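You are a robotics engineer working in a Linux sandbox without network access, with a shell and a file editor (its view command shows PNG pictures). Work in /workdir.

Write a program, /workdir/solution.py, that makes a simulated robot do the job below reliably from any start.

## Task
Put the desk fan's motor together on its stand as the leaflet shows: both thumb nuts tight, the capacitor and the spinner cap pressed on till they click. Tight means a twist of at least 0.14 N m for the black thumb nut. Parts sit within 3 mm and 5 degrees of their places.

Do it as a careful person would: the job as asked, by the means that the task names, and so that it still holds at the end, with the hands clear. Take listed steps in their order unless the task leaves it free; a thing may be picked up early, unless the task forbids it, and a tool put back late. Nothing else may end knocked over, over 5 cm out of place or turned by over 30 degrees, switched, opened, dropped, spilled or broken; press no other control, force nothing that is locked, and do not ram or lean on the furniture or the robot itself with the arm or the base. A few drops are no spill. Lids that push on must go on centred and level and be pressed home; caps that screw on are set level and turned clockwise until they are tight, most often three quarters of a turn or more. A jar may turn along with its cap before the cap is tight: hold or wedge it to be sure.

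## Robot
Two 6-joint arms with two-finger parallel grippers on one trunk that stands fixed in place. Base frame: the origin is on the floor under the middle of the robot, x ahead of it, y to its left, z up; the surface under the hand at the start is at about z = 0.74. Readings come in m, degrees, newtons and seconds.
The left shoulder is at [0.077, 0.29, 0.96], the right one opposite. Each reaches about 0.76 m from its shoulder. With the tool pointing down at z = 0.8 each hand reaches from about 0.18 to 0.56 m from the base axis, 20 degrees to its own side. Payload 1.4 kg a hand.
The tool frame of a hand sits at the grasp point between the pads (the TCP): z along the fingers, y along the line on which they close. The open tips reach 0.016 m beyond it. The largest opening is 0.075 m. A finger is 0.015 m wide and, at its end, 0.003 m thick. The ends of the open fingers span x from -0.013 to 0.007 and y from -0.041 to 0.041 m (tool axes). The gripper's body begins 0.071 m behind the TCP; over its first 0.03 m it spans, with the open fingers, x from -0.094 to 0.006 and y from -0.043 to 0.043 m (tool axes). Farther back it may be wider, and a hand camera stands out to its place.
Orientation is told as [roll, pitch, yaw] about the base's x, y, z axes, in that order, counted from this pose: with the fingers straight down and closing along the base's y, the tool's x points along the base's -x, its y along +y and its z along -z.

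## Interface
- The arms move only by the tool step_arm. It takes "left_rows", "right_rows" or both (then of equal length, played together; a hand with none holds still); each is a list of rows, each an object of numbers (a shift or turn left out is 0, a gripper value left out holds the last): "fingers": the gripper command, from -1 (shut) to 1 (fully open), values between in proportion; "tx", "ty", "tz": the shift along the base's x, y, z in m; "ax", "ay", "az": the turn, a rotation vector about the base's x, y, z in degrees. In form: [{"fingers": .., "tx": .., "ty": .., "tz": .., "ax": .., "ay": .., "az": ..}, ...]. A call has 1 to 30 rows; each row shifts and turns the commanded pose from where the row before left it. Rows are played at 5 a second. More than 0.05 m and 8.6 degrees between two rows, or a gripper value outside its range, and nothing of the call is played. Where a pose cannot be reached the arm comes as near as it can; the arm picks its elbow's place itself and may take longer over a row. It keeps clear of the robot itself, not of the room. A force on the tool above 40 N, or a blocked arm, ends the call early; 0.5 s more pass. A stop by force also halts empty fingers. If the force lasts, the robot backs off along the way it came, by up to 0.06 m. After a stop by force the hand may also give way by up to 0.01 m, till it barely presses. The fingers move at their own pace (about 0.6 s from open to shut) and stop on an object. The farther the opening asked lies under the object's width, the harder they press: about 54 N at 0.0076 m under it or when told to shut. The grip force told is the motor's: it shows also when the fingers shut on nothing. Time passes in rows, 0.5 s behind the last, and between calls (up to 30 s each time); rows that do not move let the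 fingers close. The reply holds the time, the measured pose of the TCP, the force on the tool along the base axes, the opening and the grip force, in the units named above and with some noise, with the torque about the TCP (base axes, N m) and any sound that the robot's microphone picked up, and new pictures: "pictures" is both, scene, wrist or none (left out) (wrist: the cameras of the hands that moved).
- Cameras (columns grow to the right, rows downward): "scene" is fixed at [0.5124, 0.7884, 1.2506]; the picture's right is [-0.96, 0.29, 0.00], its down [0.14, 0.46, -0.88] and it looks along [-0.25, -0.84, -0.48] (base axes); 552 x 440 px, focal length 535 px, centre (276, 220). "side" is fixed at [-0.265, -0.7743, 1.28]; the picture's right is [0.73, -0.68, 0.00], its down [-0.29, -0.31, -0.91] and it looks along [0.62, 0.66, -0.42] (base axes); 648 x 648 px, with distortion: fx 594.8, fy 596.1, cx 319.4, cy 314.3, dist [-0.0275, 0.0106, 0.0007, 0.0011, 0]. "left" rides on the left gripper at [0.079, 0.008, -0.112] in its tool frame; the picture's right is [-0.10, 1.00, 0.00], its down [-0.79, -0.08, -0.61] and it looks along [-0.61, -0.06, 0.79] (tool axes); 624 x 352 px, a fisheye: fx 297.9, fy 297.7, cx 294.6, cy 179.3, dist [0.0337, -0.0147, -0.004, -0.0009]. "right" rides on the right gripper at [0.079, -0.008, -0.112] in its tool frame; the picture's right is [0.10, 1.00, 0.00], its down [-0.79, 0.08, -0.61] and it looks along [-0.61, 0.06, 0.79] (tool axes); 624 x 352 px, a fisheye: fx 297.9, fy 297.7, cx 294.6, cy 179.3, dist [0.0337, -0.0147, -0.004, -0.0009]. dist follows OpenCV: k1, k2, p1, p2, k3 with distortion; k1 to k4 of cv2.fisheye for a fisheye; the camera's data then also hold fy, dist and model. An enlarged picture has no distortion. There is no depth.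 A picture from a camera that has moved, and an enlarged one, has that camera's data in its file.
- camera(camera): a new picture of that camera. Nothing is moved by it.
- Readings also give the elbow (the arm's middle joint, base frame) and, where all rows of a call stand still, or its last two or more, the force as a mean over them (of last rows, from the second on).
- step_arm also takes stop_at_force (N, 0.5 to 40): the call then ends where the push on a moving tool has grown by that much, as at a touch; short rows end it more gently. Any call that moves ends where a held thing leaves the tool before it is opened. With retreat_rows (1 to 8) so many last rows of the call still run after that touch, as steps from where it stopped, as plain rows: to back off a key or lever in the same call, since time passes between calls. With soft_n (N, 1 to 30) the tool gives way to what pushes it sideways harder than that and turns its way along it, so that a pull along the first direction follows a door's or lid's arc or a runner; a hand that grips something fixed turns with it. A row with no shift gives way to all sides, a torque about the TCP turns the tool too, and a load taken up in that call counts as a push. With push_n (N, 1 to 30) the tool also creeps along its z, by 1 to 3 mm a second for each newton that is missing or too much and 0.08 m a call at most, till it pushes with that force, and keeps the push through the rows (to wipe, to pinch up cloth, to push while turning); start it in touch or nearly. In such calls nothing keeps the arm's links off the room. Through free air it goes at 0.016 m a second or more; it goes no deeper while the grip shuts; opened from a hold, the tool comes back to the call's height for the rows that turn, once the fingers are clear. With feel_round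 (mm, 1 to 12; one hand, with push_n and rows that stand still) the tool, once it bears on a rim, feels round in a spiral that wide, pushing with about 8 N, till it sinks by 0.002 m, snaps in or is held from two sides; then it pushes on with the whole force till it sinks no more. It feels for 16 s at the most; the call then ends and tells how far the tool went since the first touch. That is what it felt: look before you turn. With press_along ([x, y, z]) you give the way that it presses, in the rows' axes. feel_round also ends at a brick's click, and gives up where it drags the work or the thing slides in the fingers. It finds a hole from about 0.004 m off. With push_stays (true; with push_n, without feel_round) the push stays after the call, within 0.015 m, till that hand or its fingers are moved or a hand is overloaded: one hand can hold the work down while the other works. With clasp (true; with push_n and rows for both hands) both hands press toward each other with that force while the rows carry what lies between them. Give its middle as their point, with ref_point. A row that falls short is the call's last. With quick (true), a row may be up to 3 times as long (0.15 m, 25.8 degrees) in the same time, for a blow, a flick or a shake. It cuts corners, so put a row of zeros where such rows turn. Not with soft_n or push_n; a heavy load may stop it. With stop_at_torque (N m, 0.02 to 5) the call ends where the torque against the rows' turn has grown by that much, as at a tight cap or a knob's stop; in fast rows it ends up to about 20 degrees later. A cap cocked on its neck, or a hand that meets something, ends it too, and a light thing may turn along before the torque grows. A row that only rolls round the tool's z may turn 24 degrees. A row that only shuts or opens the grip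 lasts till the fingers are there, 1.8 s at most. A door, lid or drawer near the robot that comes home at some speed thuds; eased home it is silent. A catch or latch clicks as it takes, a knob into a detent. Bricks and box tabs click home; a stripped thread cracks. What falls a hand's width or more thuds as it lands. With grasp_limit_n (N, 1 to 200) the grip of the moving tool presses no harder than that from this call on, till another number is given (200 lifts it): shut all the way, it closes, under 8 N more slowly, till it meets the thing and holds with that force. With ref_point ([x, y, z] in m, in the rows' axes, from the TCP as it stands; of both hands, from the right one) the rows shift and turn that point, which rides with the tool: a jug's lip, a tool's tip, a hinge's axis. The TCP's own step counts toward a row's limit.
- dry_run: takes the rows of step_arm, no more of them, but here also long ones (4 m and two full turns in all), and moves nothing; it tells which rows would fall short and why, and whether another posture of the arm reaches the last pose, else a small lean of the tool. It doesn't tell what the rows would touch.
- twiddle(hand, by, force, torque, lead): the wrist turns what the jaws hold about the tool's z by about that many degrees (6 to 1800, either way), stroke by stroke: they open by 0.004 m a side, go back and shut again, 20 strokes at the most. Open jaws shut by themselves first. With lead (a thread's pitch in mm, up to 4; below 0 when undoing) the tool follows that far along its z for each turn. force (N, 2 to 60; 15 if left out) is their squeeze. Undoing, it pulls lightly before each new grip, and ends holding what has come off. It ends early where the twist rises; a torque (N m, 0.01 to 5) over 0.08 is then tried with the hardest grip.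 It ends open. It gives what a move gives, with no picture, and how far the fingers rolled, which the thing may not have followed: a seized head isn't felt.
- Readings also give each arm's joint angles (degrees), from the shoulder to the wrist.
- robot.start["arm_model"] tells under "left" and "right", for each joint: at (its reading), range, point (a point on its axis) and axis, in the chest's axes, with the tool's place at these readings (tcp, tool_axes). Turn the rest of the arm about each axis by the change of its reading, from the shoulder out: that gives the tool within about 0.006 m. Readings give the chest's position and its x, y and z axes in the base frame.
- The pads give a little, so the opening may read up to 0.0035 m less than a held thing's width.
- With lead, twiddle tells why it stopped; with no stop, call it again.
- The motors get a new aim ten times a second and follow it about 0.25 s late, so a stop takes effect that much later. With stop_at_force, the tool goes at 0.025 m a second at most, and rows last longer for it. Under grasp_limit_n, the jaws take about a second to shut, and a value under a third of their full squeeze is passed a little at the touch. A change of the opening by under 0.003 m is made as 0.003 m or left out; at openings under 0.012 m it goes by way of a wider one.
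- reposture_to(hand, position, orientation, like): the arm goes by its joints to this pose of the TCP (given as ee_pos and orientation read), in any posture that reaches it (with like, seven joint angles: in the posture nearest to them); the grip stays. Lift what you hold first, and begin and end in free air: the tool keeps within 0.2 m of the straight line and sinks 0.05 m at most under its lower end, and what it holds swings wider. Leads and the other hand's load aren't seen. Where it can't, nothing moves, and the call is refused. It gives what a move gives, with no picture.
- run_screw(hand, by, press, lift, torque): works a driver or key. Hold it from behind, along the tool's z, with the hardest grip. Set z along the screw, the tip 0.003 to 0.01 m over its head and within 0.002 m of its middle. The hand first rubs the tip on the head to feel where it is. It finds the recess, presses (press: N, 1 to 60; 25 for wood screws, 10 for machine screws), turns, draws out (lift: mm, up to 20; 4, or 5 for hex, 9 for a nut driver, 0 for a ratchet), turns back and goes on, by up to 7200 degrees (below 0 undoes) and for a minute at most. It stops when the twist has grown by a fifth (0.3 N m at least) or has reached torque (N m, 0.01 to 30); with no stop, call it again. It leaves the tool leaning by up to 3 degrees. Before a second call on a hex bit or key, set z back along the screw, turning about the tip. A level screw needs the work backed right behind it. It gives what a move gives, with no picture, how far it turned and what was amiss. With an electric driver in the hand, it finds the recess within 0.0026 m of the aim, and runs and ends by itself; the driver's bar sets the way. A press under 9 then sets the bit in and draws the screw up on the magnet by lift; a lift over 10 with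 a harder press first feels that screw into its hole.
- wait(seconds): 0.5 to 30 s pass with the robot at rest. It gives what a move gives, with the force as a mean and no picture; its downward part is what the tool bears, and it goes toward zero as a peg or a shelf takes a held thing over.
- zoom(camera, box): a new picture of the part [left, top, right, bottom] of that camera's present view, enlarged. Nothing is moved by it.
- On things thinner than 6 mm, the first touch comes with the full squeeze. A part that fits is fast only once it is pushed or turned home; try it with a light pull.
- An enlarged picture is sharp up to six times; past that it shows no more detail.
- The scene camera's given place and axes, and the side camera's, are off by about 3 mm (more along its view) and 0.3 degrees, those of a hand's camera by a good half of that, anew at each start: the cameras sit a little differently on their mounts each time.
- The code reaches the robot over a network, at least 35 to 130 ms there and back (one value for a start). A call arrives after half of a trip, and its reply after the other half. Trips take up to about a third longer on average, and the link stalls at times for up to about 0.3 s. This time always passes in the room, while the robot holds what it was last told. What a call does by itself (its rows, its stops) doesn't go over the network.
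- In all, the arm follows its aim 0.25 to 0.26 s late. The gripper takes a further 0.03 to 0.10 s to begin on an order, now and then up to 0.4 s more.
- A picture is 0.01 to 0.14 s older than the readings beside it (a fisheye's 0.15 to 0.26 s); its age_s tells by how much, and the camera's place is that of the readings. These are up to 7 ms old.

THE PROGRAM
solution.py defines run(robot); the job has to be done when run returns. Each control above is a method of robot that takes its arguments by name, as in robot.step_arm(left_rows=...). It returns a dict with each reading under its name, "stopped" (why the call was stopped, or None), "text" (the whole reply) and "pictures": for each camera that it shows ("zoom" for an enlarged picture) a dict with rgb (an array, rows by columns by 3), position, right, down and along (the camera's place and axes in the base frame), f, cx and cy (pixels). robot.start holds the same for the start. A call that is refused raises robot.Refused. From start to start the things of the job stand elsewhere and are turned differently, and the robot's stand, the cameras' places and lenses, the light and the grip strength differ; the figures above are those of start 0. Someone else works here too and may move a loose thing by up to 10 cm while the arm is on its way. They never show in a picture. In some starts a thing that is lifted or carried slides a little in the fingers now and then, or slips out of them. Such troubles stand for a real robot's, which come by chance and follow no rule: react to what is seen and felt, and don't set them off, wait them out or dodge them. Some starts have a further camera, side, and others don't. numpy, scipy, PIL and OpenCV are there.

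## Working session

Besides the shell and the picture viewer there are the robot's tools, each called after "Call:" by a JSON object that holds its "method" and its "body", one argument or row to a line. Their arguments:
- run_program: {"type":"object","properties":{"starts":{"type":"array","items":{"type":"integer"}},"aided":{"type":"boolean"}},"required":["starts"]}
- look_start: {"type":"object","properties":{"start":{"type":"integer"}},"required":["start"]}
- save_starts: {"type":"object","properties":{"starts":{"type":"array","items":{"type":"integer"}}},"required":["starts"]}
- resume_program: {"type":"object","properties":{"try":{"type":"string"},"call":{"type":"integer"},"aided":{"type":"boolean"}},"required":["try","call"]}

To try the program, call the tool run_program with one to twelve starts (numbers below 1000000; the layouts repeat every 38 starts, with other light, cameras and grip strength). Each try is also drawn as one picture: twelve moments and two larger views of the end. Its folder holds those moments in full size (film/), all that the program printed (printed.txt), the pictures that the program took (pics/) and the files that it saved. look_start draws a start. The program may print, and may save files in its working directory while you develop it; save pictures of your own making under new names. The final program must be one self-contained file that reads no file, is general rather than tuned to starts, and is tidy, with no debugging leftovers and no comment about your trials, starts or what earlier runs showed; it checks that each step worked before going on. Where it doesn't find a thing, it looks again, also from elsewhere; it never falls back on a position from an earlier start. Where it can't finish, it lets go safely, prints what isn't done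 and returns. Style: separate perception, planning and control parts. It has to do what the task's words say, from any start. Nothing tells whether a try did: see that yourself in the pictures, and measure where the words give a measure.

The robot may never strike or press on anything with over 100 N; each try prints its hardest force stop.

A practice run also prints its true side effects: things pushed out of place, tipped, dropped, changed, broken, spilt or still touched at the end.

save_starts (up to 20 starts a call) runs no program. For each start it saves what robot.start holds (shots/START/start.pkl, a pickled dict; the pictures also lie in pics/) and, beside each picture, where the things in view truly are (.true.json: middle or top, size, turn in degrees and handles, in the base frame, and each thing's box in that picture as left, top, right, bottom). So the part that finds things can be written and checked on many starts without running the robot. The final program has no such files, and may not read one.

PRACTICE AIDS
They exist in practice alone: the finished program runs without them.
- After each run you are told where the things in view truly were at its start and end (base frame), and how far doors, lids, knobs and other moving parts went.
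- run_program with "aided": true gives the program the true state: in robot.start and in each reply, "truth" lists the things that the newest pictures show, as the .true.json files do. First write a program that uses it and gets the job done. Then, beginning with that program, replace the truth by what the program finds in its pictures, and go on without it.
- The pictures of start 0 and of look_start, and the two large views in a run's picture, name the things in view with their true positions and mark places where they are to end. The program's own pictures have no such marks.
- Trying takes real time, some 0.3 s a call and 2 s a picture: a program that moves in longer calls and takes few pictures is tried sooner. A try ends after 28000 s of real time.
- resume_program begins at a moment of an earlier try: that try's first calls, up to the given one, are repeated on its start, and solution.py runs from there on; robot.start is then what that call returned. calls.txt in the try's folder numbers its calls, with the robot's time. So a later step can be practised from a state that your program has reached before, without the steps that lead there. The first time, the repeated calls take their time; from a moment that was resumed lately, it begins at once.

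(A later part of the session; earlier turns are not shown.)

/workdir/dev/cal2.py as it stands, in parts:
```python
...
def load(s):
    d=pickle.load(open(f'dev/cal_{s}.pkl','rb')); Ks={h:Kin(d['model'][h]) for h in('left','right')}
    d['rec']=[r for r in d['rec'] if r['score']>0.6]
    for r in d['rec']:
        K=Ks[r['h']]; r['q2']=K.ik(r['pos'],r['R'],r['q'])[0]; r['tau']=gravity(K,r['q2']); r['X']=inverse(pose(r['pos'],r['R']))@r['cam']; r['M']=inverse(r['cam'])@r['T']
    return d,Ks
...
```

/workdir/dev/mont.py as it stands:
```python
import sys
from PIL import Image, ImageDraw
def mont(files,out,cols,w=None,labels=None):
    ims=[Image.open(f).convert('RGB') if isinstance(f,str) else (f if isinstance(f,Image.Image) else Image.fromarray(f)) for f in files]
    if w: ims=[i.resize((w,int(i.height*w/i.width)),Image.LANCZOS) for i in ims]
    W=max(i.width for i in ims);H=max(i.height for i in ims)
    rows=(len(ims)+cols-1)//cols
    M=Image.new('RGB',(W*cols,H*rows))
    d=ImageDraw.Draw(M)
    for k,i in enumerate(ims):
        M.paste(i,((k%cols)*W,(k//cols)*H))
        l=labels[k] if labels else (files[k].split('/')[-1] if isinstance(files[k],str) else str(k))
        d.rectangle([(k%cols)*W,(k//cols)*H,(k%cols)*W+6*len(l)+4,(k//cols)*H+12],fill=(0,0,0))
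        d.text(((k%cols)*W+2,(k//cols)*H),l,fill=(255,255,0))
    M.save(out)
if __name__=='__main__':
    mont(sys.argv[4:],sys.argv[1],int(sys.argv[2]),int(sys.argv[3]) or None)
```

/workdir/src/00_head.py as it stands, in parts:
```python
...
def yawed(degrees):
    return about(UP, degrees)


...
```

```bash
cd /workdir && cat dev/base.py dev/lib.py dev/e4.py dev/cal4.py dev/fric2.py dev/t_kin.py; cat dev/showlog.py
```

```text
import numpy as np, time, pickle, os
from scipy.spatial.transform import Rotation as Rot
np.set_printoptions(precision=4,suppress=True,linewidth=200)
R0=np.diag([-1.,1,-1])
def rpy(r,p,y): return Rot.from_euler('xyz',[r,p,y],degrees=True).as_matrix()@R0
def rv(R): return Rot.from_matrix(R).as_rotvec(degrees=True)
def ex(v): return Rot.from_rotvec(v,degrees=True).as_matrix()
class Rec:
    def __init__(s,robot):
        s.r=robot; s.log=[]; s.last=dict(robot.start); s.n=0; s.add('start',{},robot.start)
    def add(s,name,kw,rep):
        d={k:v for k,v in rep.items() if k!='pictures'}
        d['pictures']={c:{k:v for k,v in p.items() if k!='rgb'} for c,p in rep.get('pictures',{}).items()}
        s.log.append((s.n,name,kw,d))
    def call(s,name,**kw):
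        s.n+=1
        rep=getattr(s.r,name)(**kw); s.add(name,kw,rep); s.last.update(rep); return rep
    def save(s): pickle.dump(s.log,open('log.pkl','wb'))
    def pose(s,h): return np.array(s.last[h+'_ee_pos']),rpy(*s.last[h+'_orientation'])
    def rows(s,dp,dr,n=None,fingers=None,hold=0):
        n=n or max(1,int(np.ceil(max(np.linalg.norm(dp)/0.03,np.linalg.norm(dr)/7))))
        row=dict(zip(['tx','ty','tz','ax','ay','az'],[float(x)/n for x in list(dp)+list(dr)]))
        if fingers is not None: row['fingers']=fingers
        return [dict(row) for _ in range(n)]+[{} for _ in range(hold)]
    def step(s,h,dp,dr=(0,0,0),n=None,fingers=None,hold=0,**kw):
        return s.call('step_arm',**{h+'_rows':s.rows(dp,dr,n,fingers,hold)},**kw)
    def goto(s,h,p,R,**kw):
        p0,Rc=s.pose(h)
        return s.step(h,np.array(p)-p0,rv(R@Rc.T),**kw)
def project(pic,P):
    Rm=np.array([pic['right'],pic['down'],pic['along']]); c=(np.atleast_2d(P)-pic['position'])@Rm.T
    if pic.get('model')=='fisheye':
        r=np.hypot(c[:,0],c[:,1]); th=np.arctan2(r,c[:,2]); k=pic['dist']
        td=th*(1+k[0]*th**2+k[1]*th**4+k[2]*th**6+k[3]*th**8)
        return np.c_[pic['cx']+pic['f']*td*c[:,0]/np.maximum(r,1e-9),pic['cy']+pic['fy']*td*c[:,1]/np.maximum(r,1e-9)]
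    return np.c_[pic['cx']+pic['f']*c[:,0]/c[:,2],pic['cy']+pic.get('fy',pic['f'])*c[:,1]/c[:,2]]
class Kin:
    J=[0,1,3,4,5,6]
    def __init__(s,m,chest=(0,0,0.96)):
        s.at=np.array(m['at'])[s.J];s.P=np.array(m['point'])[s.J]+chest;s.A=np.array(m['axis'])[s.J];s.A/=np.linalg.norm(s.A,axis=1)[:,None]
        s.tcp=np.array(m['tcp'])+chest;s.R=Rot.from_matrix(np.array(m['tool_axes']).T).as_matrix();s.lim=np.array(m['range'])[s.J]
    def fk(s,q):
        R=np.eye(3);t=np.zeros(3);pts=[];axs=[]
        for i in range(6):
            pts.append(R@s.P[i]+t);axs.append(R@s.A[i])
            Ri=ex(s.A[i]*(q[i]-s.at[i]))
            t=t+R@(s.P[i]-Ri@s.P[i]);R=R@Ri
        return R@s.tcp+t,R@s.R,np.array(pts),np.array(axs)
    def ik(s,p,R,q0=None):
        q=np.array([0,30,70,60,90,0.]) if q0 is None else np.array(q0,float)
        for it in range(60):
            pp,RR,pts,axs=s.fk(q)
            e=np.r_[p-pp,np.radians(rv(R@RR.T))*0.2]
            if np.linalg.norm(e)<1e-5: break
            Jm=np.r_[np.cross(axs,pp-pts).T,axs.T*0.2]
            dq=np.degrees(Jm.T@np.linalg.solve(Jm@Jm.T+1e-5*np.eye(6),e))
            q=np.clip(q+dq*min(1,20/np.abs(dq).max()),s.lim[:,0]+2,s.lim[:,1]-2)
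        return q,np.linalg.norm(e)
CAMP={'left':np.array([0.079,0.008,-0.112]),'right':np.array([0.079,-0.008,-0.112])}
def tool_R(yaw,tilt): return ex([0,0,yaw])@ex([0,-tilt,0])@R0
def look_pose(h,target,dist,yaw,tilt,off=18):
    R=tool_R(yaw,tilt); a=np.radians(37.7-off)
    d=np.array([-np.sin(a),0,np.cos(a)])
    return np.array(target)-R@(CAMP[h]+dist*d),R
def lowest(p,R):
    pts=np.array([[0,0.04,0.016],[0,-0.04,0.016],[-0.094,0.045,-0.06],[-0.094,-0.045,-0.06],[0.1,0,-0.095]])
    return (pts@R.T+p)[:,2].min()
import glob,json,os,sys,pickle
import numpy as np, cv2
from PIL import Image
np.set_printoptions(precision=4,suppress=True,linewidth=200)
for f in sorted(glob.glob('/workdir/src/*.py')): exec(compile(open(f).read(),f,'exec'),globals())
sys.path.insert(0,'/workdir/dev')
from mont import mont
def loadpic(f):
    f=f.replace('.png','')
    d=json.load(open(f+'.json')); d['rgb']=np.array(Image.open(f+'.png').convert('RGB')); p=Picture(d); p.name=f; return p
def draw(pic,items,k=1,crop=None):
    im=cv2.resize(pic.rgb,None,fx=k,fy=k,interpolation=cv2.INTER_CUBIC); allp=[]
    for shape,T,*oth in items:
        o=Outline(pic,shape,T,oth[0] if oth else (),most=5000)
        if len(o.index)==0: continue
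        s=o.support(); allp.append(o.pixels)
        for u,q in zip(o.pixels,s):
            cv2.circle(im,tuple(int(x) for x in ((u+0.5)*k-0.5)*16),10,(0,255,0) if q>0.4 else (255,0,255),-1,cv2.LINE_AA,4)
    if crop and allp:
        a=np.vstack(allp)*k; c=(a.min(0)+a.max(0))/2; w=int((a.max(0)-a.min(0)).max()/2+crop)
        im=cv2.getRectSubPix(im,(2*w,2*w),tuple(float(x) for x in c.round()+0.5))
    return im
def run(robot):
    r=Rec(robot); T={}; t00=time.time()
    for t in robot.start['truth']: T.setdefault(t['name'],[]).append(t)
    K={h:Kin(robot.start['arm_model'][h]) for h in ('left','right')}
    cmd={h:r.pose(h) for h in K}; rng=np.random.default_rng(int(abs(robot.start['left_ee_pos'][0])*1e4)); data=[]
    def Q(h): return K[h].ik(*r.pose(h),np.array(r.last[h+'_joint angles'])[Kin.J])[0]
    def play(h,qs,hold=0,**kw):
        rows=[]
        for q in qs:
            p,R=K[h].fk(q)[:2]; p0,Rc=cmd[h]; rows+=r.rows(p-p0,rv(R@Rc.T),n=int(np.ceil(max(np.linalg.norm(p-p0)/0.049,np.linalg.norm(rv(R@Rc.T))/8.5,1e-9)))); cmd[h]=(p,R)
        rows+=[{}]*hold
        for i in range(0,len(rows),30):
            rep=r.call('step_arm',**{h+'_rows':rows[i:i+30]},**kw)
            if 'reach' in rep['text'] or rep['stopped']: print('SHORT',rep['text'].split('\n')[-1][:100],rep['stopped']); cmd[h]=r.pose(h); return
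    def goq(h,q,hold=2):
        q0=K[h].ik(*cmd[h],Q(h))[0]; n=int(np.ceil(np.abs(q-q0).max()/6))+1
        play(h,[q0+(q-q0)*(i+1)/n for i in range(n)],hold)
    def cam(h,p,R):
        pic=dict(robot.start['pictures'][h]); R0_=rpy(*robot.start[h+'_orientation'])
        for k in('right','down','along'): pic[k]=R@R0_.T@pic[k]
        pic['position']=p+R@CAMP[h]; return pic
    c=np.array(T['blue motor stand'][0]['centre'])-[0,0,0.015]
    park={'left':K['left'].ik(np.array([0.27,0.45,0.98]),tool_R(20,0))[0],'right':K['right'].ik(np.array([0.27,-0.45,0.98]),tool_R(-20,0))[0]}
    try:
        for h,o,sg in (('left','right',1),('right','left',-1)):
            goq(o,park[o]); views=[]
            while len(views)<11:
                p=np.array([rng.uniform(.22,.55),sg*rng.uniform(-0.12,.36),rng.uniform(.87,1.0)]); R=ex([0,0,rng.uniform(-120,120)])@ex([rng.normal()*10,0,0])@tool_R(0,rng.uniform(-25,45))
                pic=cam(h,p,R); u=project(pic,c)[0]; d=np.linalg.norm(pic['position']-c)
                if not(130<u[0]<460 and 45<u[1]<115 and d<0.42 and pic['position'][0]>0.2 and (c-pic['position'])@pic['along']>0 and lowest(p,R)>0.865): continue
                q,e=K[h].ik(p,R)
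                pts=np.array([[0,0,0],[-0.094,0.045,-0.06],[-0.094,-0.045,-0.06],[0.1,0,-0.11]])@R.T+p
                if e<1e-4 and pts[:,0].max()<T['small fan parts board'][0]['centre'][0]+0.19 and pts[:,0].min()>0.19: views.append(q)
            while views:
                q0=Q(h); q=views.pop(int(np.argmin([np.abs(v-q0).max() for v in views]))); t0=time.time(); s0=r.last['time_s']; goq(h,q); t1=time.time()
                p,R=r.pose(h); az=np.arctan2(p[1]-0.3*sg,p[0]-0.06); Rc=ex(3.5*np.array([-np.sin(az),np.cos(az),0]))
                pic=cam(h,p,Rc@R); u=project(pic,c)[0]; w=298*0.085/np.linalg.norm(pic['position']-c)+12
                r.call('zoom',camera=h,box=[int(b) for b in [max(0,u[0]-w),max(0,u[1]-w),min(624,u[0]+w),min(352,u[1]+w)]])
                data.append((round(t1-t0,1),round(r.last['time_s']-s0,1),round(time.time()-t1,1)))
        print(time.ctime(t00),time.ctime(),np.sum(data,0))
    finally: r.save()
from cal2 import *
def fit3(s,P):
    d,Ks=load(s)
    per=np.r_[P['off'],[P['he']]*3,[P['her']]*3,P['foc'],P['grav'],P['dir'],P['sign'],[P['ab']]*3,[P['abr']]*2,[P['link']]*3,P['scale'],[P['twist']]*4]; n=len(per)
    prior=np.r_[0.4,0.4,0.3,P['base'],np.tile(per,2)]+1e-5
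    def pred(x,r):
        o=9+(n if r['h']=='right' else 0); y=x[o:o+n]; K=Ks[r['h']]
        q=r['q2']+y[:6]+np.r_[0,y[13:17],0]*r['tau']+y[17:23]*np.sign(r['q']-r['qprev'])+np.r_[0,0,0,y[23:26]]*np.tanh(r['tau']/0.05)+y[34:40]*np.radians(r['q']-[20,30,80,50,90,0])
        M=r['M'].copy(); M[2,3]*=1+y[12]
        T,pts,axs=fkT(K,q)
        T=shifted(T,0.001*(y[31]*unit(pts[2]-pts[1])+y[32]*unit(pts[3]-pts[2])+y[33]*axs[1]))
        for k,(pt,ax) in enumerate([(pts[1],np.cross(axs[0],axs[1])),(pts[2],unit(pts[3]-pts[2])),(pts[2],np.cross(axs[1],unit(pts[3]-pts[2]))),(pts[5],np.cross(axs[4],axs[5]))]):
            T=pose(pt,about(ax,y[40+k]))@pose(-pt)@T
        T=pose(pts[0]+y[26:29]*0.001,turn(np.radians([y[29],y[30],0])))@pose(-pts[0])@T
        return pose(x[3:6]*0.001,turn(np.radians(x[6:9])))@T@r['X']@pose(y[6:9]*0.001,turn(np.radians(y[9:12])))@M
    def T0(x): return nudged(d['T0'],np.r_[x[:2]*0.001,0,0,0,np.radians(x[2])])
    for r in d['rec']:
        C=np.linalg.inv(r['info'])+np.diag([P['fl'][0]**2]*3+[np.radians(P['fl'][1])**2]*3); r['W']=np.linalg.cholesky(np.linalg.inv(C)).T
    def res(z): x=z*prior; return np.r_[np.concatenate([r['W']@twist_between(T0(x),pred(x,r)) for r in d['rec']]),z]
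    z=np.zeros(len(prior)); act=np.flatnonzero(prior>1e-4); I=np.eye(len(z))
    for it in range(2):
        r0=res(z); J=np.array([(res(z+1e-3*I[k])-r0)/1e-3 for k in act]).T
        z[act]-=np.linalg.lstsq(J,r0,rcond=None)[0]
    z[act]-=np.linalg.lstsq(J,res(z),rcond=None)[0]
    r0=res(z); x=z*prior
    ev=r0@r0+np.linalg.slogdet(J.T@J)[1]-2*sum(np.linalg.slogdet(r['W'])[1] for r in d['rec'])+len(d['rec'])*6*14
    E=np.array([twist_between(T0(x),pred(x,r))*np.r_[[1000]*3,[57.3]*3] for r in d['rec']])
    return x,ev,r0@r0,E,n
S=[0,2,6,12,17,34]
P0=dict(off=[1.5,0.6,1,3,1.2,2.5],he=2,her=0.2,foc=0.005,grav=[0.06,0.15,0.8,1],dir=[0.12,0.05,0.05,0.05,0.05,0.05],sign=[0.3,0.2,0.2],ab=0,abr=0,link=0,scale=[0]*6,twist=0,base=[0]*6,fl=(0.0003,0.1))
V={'none':{},'base':dict(base=[5,5,2,.2,.2,1]),'armbase':dict(ab=5,abr=0.2),'link':dict(link=4),'scale':dict(scale=[1]*6),'twist':dict(twist=0.5),
'baseflat':dict(base=[5,5,0,0,0,1]),'all':dict(base=[5,5,2,.2,.2,1],ab=2,abr=0.2,link=2,scale=[0.5]*6,twist=0.3)}
if __name__=='__main__':
  np.set_printoptions(precision=2)
  for name in sys.argv[1:]:
    R=[fit3(s,{**P0,**V[name]}) for s in S]
    print(name,'ev',[round(r[1]) for r in R],'chi',[round(r[2]) for r in R],'rms',np.sqrt((np.vstack([r[3] for r in R])**2).mean(0)))
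    X=np.array([r[0][9+k*r[4]:9+(k+1)*r[4]] for r in R for k in (0,1)]); X[:,12]*=100
    if name in('all','baseflat'):
        print('  mean',X.mean(0)); print('  std ',X.std(0)); print(np.array([r[0][:9] for r in R]))
from cal2 import *
from base import ex
for s in [0,2,6,12,17,34]:
    L=pickle.load(open(f'runs/007_start{s}/log.pkl','rb')); st=L[0][3]
    for h in('left','right'):
        K=Kin(st['arm_model'][h]); p=np.array(st[h+'_ee_pos']); R=rpy(*st[h+'_orientation']); qp=np.array(st[h+'_joint angles'])[Kin.J]; X=[];Y=[];bad=False
        for n,name,kw,d in L[1:]:
            if h+'_rows' not in kw: continue
            if 'reach' in d['text']: break
            for r in kw[h+'_rows']:
                p=p+[r.get(k,0) for k in('tx','ty','tz')]; R=ex([r.get(k,0) for k in('ax','ay','az')])@R
            q0=np.array(d[h+'_joint angles'])[Kin.J]; qc=K.ik(p,R,q0)[0]; q=K.ik(np.array(d[h+'_ee_pos']),rpy(*d[h+'_orientation']),q0)[0]
            X.append(np.c_[np.ones(6),np.tanh((q-qp)/2),gravity(K,q)]); Y.append(q-qc); qp=q
        X=np.array(X);Y=np.array(Y)
        if len(Y)<8: print(s,h,'few'); continue
        C=[np.linalg.solve(X[:,j].T@X[:,j]+np.diag([0.01,0.01,0.5]),X[:,j].T@Y[:,j]) for j in range(6)]
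        np.set_printoptions(precision=2)
        print(s,h[0],'bias',Y.mean(0),'dir',np.array(C)[:,1],'res',np.array([np.std(Y[:,j]-X[:,j]@C[j]) for j in range(6)]))
from lib import *
import time
from base import rpy
for s in (0,5):
  d=pickle.load(open(f'shots/{s}/start.pkl','rb'))
  for h in('left','right'):
    C=Chain(d['arm_model'][h],np.array(d['chest position'])); rng=np.random.default_rng(0)
    q=np.radians(rng.uniform([-60,-20,30,-60,20,-110],[60,80,150,80,160,110],(2000,6)))
    T=C.forward(q); t=time.time(); q2=C.solve(T); t=time.time()-t; e=np.degrees(np.abs(q2-q).max(1))
    print(h,np.nanpercentile(e,[50,90,99]),np.isnan(e).mean(),t,np.abs(C.links),np.degrees(C.at[2]+np.angle(C.links[1]/C.links[0])),C.wrist)
A=TrueArm(C); A.errors+=A.doubt*rng.normal(size=28); q0=C.at; T=A.forward(q0); print(np.degrees(A.solve(T)-q0))
S=A.slopes(q0,T[:3,3]); e0=A.errors.copy(); N=[]
for k in range(28):
    A.errors=e0.copy(); A.errors[k]+=1e-5; N.append(twist_between(T,A.forward(q0))/1e-5)
print(np.abs(np.array(N).T-S).max(0))
for z in (0.76,0.80,0.85,0.9,0.95):
  for lean in (0,10,20,30,-35):
    out=[]
    for yaw in (0,45,90,110):
        r=np.arange(0.15,0.8,0.005); T=pose(np.c_[0.06+r,0*r-0.3,0*r+z],tool_rotation(yaw,lean)); ok=C.slack(C.solve(T))>3; out.append(f'{r[ok].min():.2f}-{r[ok].max():.2f}' if ok.any() else '-')
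    print(z,lean,out,end=' | ')
  print()
import pickle,sys
L=pickle.load(open(sys.argv[1]+'/log.pkl','rb'))
a,b=int(sys.argv[2]),int(sys.argv[3])
std=('time_s','left_','right_','chest','left joints','right joints')
for n,name,kw,d in L:
    if a<=n<=b and name not in('zoom','camera'):
        h='left' if 'left_rows' in kw or kw.get('hand')=='left' else 'right'
        ex=[l for l in d['text'].split('\n') if not l.startswith(std)]
        print(n,name,h,{k:v for k,v in kw.items() if 'rows' not in k},d.get('time_s'),d.get(h+'_ee_pos'),d.get(h+'_orientation'),d.get(h+'_force'),d.get(h+'_finger_gap'),d['stopped'],ex)
```

View /workdir/start0/pics/000_scene.png

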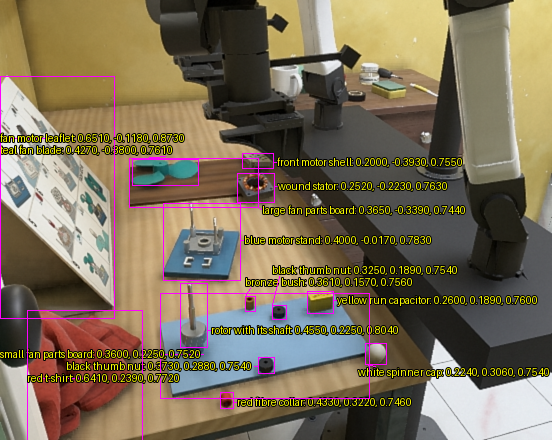

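View /workdir/start0/pics/000_left.png

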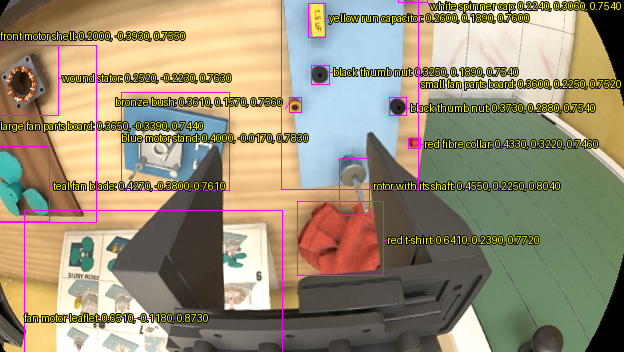

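View /workdir/start0/pics/000_side.png

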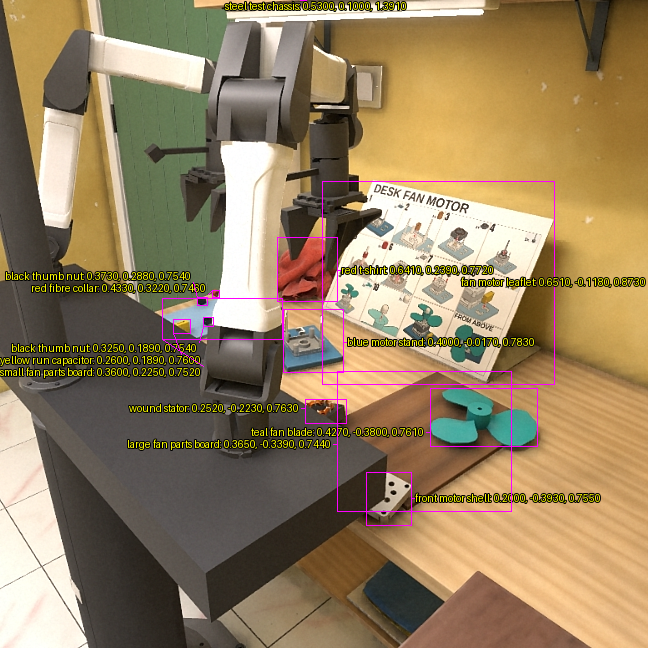

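```bash
cd /workdir && cat > dev/t_reach.py <<'E'
from lib import *
for s in range(38):
    d=pickle.load(open(f'shots/{s}/start.pkl','rb')); T={}
    for f in sorted(glob.glob(f'shots/{s}/pics/*.true.json')):
        j=json.load(open(f)); j=j if isinstance(j,list) else j.get('things',j)
        for t in j: T[(t['name'],tuple(t['centre']))]=t
    def g(n): return [t for (k,_),t in T.items() if k==n]
    st=g('blue motor stand')[0]; o=np.array(st['centre'])-yawed(st['yaw'])@[0.0125,0,0]
    dist=lambda p,y: np.hypot(p[0]-0.06,p[1]-y)
    L=[max(dist(t['centre'],.3) for t in g(n)) if g(n) else 0 for n in('bronze bush','rotor with its shaft','red fibre collar','black thumb nut','yellow run capacitor','white spinner cap')]
    R=[max(dist(t['centre'],-.3) for t in g(n)) if g(n) else 0 for n in('wound stator','front motor shell','teal fan blade')]
    print(s,o[:2].round(2),st['yaw'],'L %.2f R %.2f'%(dist(o,.3),dist(o,-.3)),np.round(L,2),np.round(R,2),'leaf',g('fan motor leaflet')[0]['centre'][:2] if g('fan motor leaflet') else None)
E
python3 dev/t_reach.py; python3 -c "
import json;print(json.load(open('shots/0/pics/000_left.true.json'))[:3])"; cat runs/007_start0/printed.txt | tail -5
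```

```text
0 [ 0.4  -0.03] 69.0 L 0.47 R 0.43 [0.33 0.4  0.37 0.31 0.23 0.16] [0.21 0.17 0.38] leaf [0.651, -0.118]
1 [0.41 0.09] -57.0 L 0.41 R 0.53 [0.45 0.42 0.43 0.33 0.22 0.24] [0.34 0.16 0.35] leaf [0.636, 0.003]
2 [ 0.45 -0.08] 125.0 L 0.55 R 0.45 [0.4  0.45 0.4  0.31 0.26 0.23] [0.26 0.25 0.43] leaf [0.694, -0.101]
3 [0.54 0.13] -10.0 L 0.51 R 0.64 [0.55 0.55 0.45 0.38 0.33 0.44] [0.38 0.36 0.5 ] leaf None
4 [0.54 0.01] -84.0 L 0.56 R 0.57 [0.43 0.55 0.52 0.45 0.34 0.28] [0.38 0.33 0.51] leaf None
5 [0.38 0.12] -33.0 L 0.37 R 0.53 [0.32 0.4  0.29 0.32 0.24 0.31] [0.27 0.15 0.37] leaf [0.648, -0.003]
6 [ 0.39 -0.02] 33.0 L 0.46 R 0.44 [0.45 0.4  0.41 0.29 0.15 0.23] [0.23 0.16 0.37] leaf [0.644, 0.004]
7 [0.52 0.06] -45.0 L 0.52 R 0.59 [0.48 0.55 0.59 0.41 0.38 0.33] [0.39 0.31 0.5 ] leaf None
8 [ 0.34 -0.16] 149.0 L 0.54 R 0.32 [0.44 0.42 0.37 0.31 0.26 0.17] [0.35 0.18 0.38] leaf [0.648, -0.187]
9 [0.53 0.07] -152.0 L 0.52 R 0.60 [0.43 0.5  0.51 0.34 0.37 0.33] [0.43 0.26 0.48] leaf None
10 [ 0.49 -0.05] -21.0 L 0.55 R 0.50 [0.44 0.51 0.51 0.39 0.27 0.3 ] [0.39 0.31 0.44] leaf None
11 [ 0.5  -0.01] 166.0 L 0.54 R 0.53 [0.54 0.5  0.3  0.38 0.34 0.27] [0.48 0.29 0.47] leaf None
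12 [0.39 0.09] 176.0 L 0.40 R 0.51 [0.31 0.4  0.38 0.17 0.21 0.24] [0.22 0.23 0.37] leaf [0.637, -0.063]
13 [ 0.54 -0.01] -119.0 L 0.57 R 0.56 [0.58 0.55 0.58 0.42 0.33 0.37] [0.37 0.31 0.5 ] leaf None
14 [ 0.44 -0.07] -130.0 L 0.53 R 0.44 [0.41 0.45 0.27 0.32 0.25 0.31] [0.26 0.29 0.41] leaf None
15 [ 0.46 -0.15] -18.0 L 0.60 R 0.43 [0.42 0.46 0.46 0.32 0.27 0.21] [0.27 0.27 0.45] leaf [0.693, -0.165]
16 [ 0.5 -0.1] 114.0 L 0.59 R 0.48 [0.55 0.51 0.56 0.38 0.39 0.29] [0.3  0.33 0.44] leaf None
17 [0.44 0.08] 78.0 L 0.44 R 0.54 [0.2  0.45 0.45 0.33 0.22 0.27] [0.26 0.25 0.42] leaf None
18 [0.5  0.04] -17.0 L 0.51 R 0.55 [0.55 0.5  0.44 0.35 0.36 0.41] [0.36 0.28 0.4 ] leaf None
19 [0.46 0.07] -176.0 L 0.46 R 0.55 [0.5  0.45 0.44 0.31 0.25 0.23] [0.28 0.19 0.42] leaf [0.699, -0.038]
20 [0.44 0.04] -175.0 L 0.46 R 0.51 [0.45 0.4  0.43 0.27 0.16 0.28] [0.28 0.15 0.34] leaf [0.622, -0.025]
21 [0.55 0.01] 108.0 L 0.57 R 0.58 [0.6  0.55 0.57 0.33 0.38 0.4 ] [0.39 0.32 0.48] leaf None
22 [0.57 0.03] -88.0 L 0.57 R 0.61 [0.58 0.55 0.53 0.35 0.33 0.37] [0.37 0.3  0.49] leaf None
23 [ 0.59 -0.02] 106.0 L 0.61 R 0.60 [0.6  0.55 0.5  0.41 0.32 0.34] [0.44 0.28 0.42] leaf None
24 [ 0.48 -0.01] -123.0 L 0.52 R 0.51 [0.37 0.45 0.44 0.28 0.24 0.2 ] [0.27 0.27 0.42] leaf None
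25 [0.42 0.04] -20.0 L 0.45 R 0.50 [0.45 0.45 0.41 0.32 0.24 0.28] [0.33 0.21 0.41] leaf None
26 [0.47 0.04] 68.0 L 0.49 R 0.54 [0.4  0.45 0.38 0.3  0.25 0.21] [0.28 0.24 0.4 ] leaf [0.695, -0.038]
27 [0.49 0.14] -41.0 L 0.46 R 0.62 [0.48 0.5  0.56 0.42 0.28 0.39] [0.31 0.25 0.45] leaf None
28 [ 0.56 -0.07] -90.0 L 0.62 R 0.55 [0.57 0.56 0.53 0.39 0.44 0.35] [0.37 0.41 0.51] leaf None
29 [ 0.53 -0.07] -46.0 L 0.60 R 0.53 [0.48 0.55 0.52 0.43 0.33 0.43] [0.37 0.37 0.51] leaf None
30 [0.49 0.08] 108.0 L 0.48 R 0.58 [0.28 0.5  0.4  0.35 0.3  0.38] [0.35 0.25 0.44] leaf None
31 [0.44 0.05] -47.0 L 0.45 R 0.51 [0.37 0.45 0.46 0.23 0.28 0.35] [0.32 0.22 0.41] leaf [0.686, -0.016]
32 [ 0.52 -0.07] 24.0 L 0.59 R 0.51 [0.53 0.51 0.49 0.38 0.32 0.36] [0.31 0.29 0.5 ] leaf None
33 [0.57 0.09] -28.0 L 0.55 R 0.64 [0.45 0.52 0.52 0.43 0.36 0.39] [0.38 0.31 0.51] leaf None
34 [ 0.43 -0.02] 10.0 L 0.49 R 0.47 [0.35 0.4  0.44 0.24 0.21 0.13] [0.23 0.2  0.36] leaf [0.651, -0.049]
35 [0.46 0.05] -145.0 L 0.47 R 0.54 [0.47 0.45 0.4  0.34 0.21 0.26] [0.27 0.27 0.42] leaf None
36 [0.54 0.01] -163.0 L 0.56 R 0.57 [0.31 0.5  0.49 0.4  0.31 0.32] [0.34 0.3  0.46] leaf None
37 [0.52 0.03] -172.0 L 0.53 R 0.57 [0.51 0.49 0.42 0.37 0.31 0.29] [0.52 0.26 0.46] leaf None
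Fri Dec 25 08:46:36 2026 Fri Dec 25 08:49:47 2026 [110.   64.1  65.7]Traceback (most recent call last):
  File "<string>", line 2, in <module>
    import json;print(json.load(open('shots/0/pics/000_left.true.json'))[:3])
                      ~~~~~~~~~~~~~~~~~~~~~~~~~~~~~~~~~~~~~~~~~~~~~~~~~~^^^^
KeyError: slice(None, 3, None)
```

```bash
cd /workdir && cat > dev/t_reach.py <<'E'
from lib import *
def truth(s):
    T={}
    for f in sorted(glob.glob(f'/workdir/shots/{s}/pics/*.true.json')):
        j=json.load(open(f)); j=[v for v in j.values() if isinstance(v,list) and v and isinstance(v[0],dict)][0]
        for t in j: T[(t['name'],tuple(t['centre']))]=t
    return lambda n:[t for (k,_),t in T.items() if k==n]
if __name__=='__main__':
  for s in range(0,38,2):
    g=truth(s); st=g('blue motor stand')[0]; o=np.array(st['centre'])-yawed(st['yaw'])@[0.0125,0,0]
    print(s,o[:2].round(2),*[(g(n)[0]['centre'],g(n)[0]['yaw']) if g(n) else None for n in('small fan parts board','large fan parts board','fan motor leaflet','red t-shirt')])
  for n in('small fan parts board','large fan parts board','fan motor leaflet','red t-shirt','rotor with its shaft'): print(g(n)[0])
E
python3 dev/t_reach.py
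```

```text
Traceback (most recent call last):
  File "/workdir/dev/t_reach.py", line 11, in <module>
    print(s,o[:2].round(2),*[(g(n)[0]['centre'],g(n)[0]['yaw']) if g(n) else None for n in('small fan parts board','large fan parts board','fan motor leaflet','red t-shirt')])
                                                ~~~~~~~^^^^^^^
KeyError: 'yaw'
```

```bash
cd /workdir && sed -i "s/g(n)\[0\]\['yaw'\])/g(n)[0].get('yaw'))/" dev/t_reach.py && python3 dev/t_reach.py
```

```text
0 [ 0.4  -0.03] ([0.36, 0.225, 0.752], -90.0) ([0.365, -0.339, 0.744], -94.0) ([0.651, -0.118, 0.873], -91.0) ([0.641, 0.239, 0.772], None)
2 [ 0.45 -0.08] ([0.41, 0.225, 0.752], -90.0) ([0.418, -0.311, 0.744], -88.0) ([0.694, -0.101, 0.873], -92.0) None
4 [0.54 0.01] ([0.51, 0.325, 0.752], -90.0) ([0.506, -0.213, 0.744], -93.0) None None
6 [ 0.39 -0.02] ([0.36, 0.325, 0.752], -90.0) ([0.36, -0.22, 0.744], -90.0) ([0.644, 0.004, 0.873], -88.0) ([0.641, 0.339, 0.772], None)
8 [ 0.34 -0.16] ([0.366, 0.181, 0.752], -89.0) ([0.374, -0.376, 0.744], -88.0) ([0.648, -0.187, 0.873], -90.0) None
10 [ 0.49 -0.05] ([0.465, 0.219, 0.752], -88.0) ([0.444, -0.316, 0.744], -89.0) None None
12 [0.39 0.09] ([0.366, 0.274, 0.752], -94.0) ([0.371, -0.307, 0.744], -92.0) ([0.637, -0.063, 0.873], -89.0) ([0.641, 0.289, 0.772], None)
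14 [ 0.44 -0.07] ([0.41, 0.225, 0.752], -90.0) ([0.424, -0.352, 0.744], -88.0) None None
16 [ 0.5 -0.1] ([0.46, 0.175, 0.752], -90.0) ([0.442, -0.383, 0.744], -96.0) None None
18 [0.5  0.04] ([0.46, 0.325, 0.752], -90.0) ([0.475, -0.197, 0.744], -87.0) None None
20 [0.44 0.04] ([0.36, 0.325, 0.752], -90.0) ([0.36, -0.22, 0.744], -90.0) ([0.622, -0.025, 0.873], -90.0) ([0.641, 0.339, 0.772], None)
22 [0.57 0.03] ([0.51, 0.325, 0.752], -90.0) ([0.494, -0.246, 0.744], -92.0) None None
24 [ 0.48 -0.01] ([0.41, 0.225, 0.752], -90.0) ([0.409, -0.338, 0.744], -97.0) None None
26 [0.47 0.04] ([0.41, 0.275, 0.752], -90.0) ([0.41, -0.276, 0.744], -94.0) ([0.695, -0.038, 0.873], -88.0) None
28 [ 0.56 -0.07] ([0.51, 0.175, 0.752], -90.0) ([0.525, -0.362, 0.744], -92.0) None None
30 [0.49 0.08] ([0.46, 0.325, 0.752], -90.0) ([0.441, -0.225, 0.744], -92.0) None None
32 [ 0.52 -0.07] ([0.46, 0.175, 0.752], -90.0) ([0.47, -0.388, 0.744], -83.0) None None
34 [ 0.43 -0.02] ([0.36, 0.275, 0.752], -90.0) ([0.352, -0.263, 0.744], -87.0) ([0.651, -0.049, 0.873], -90.0) ([0.641, 0.289, 0.772], None)
36 [0.54 0.01] ([0.46, 0.275, 0.752], -90.0) ([0.46, -0.27, 0.744], -90.0) None None
{'name': 'small fan parts board', 'centre': [0.46, 0.275, 0.752], 'size': [0.14, 0.27, 0.024], 'yaw': -90.0, 'tilt': 0, 'foot_top_z': [0.74, 0.764], 'box': [212, 466, 391, 562]}
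{'name': 'large fan parts board', 'centre': [0.46, -0.27, 0.744], 'size': [0.2, 0.29, 0.008], 'yaw': -90.0, 'tilt': 0, 'foot_top_z': [0.74, 0.748], 'box': [216, 125, 389, 236]}Traceback (most recent call last):
  File "/workdir/dev/t_reach.py", line 12, in <module>
    for n in('small fan parts board','large fan parts board','fan motor leaflet','red t-shirt','rotor with its shaft'): print(g(n)[0])
                                                                                                                              ~~~~^^^
IndexError: list index out of range
```

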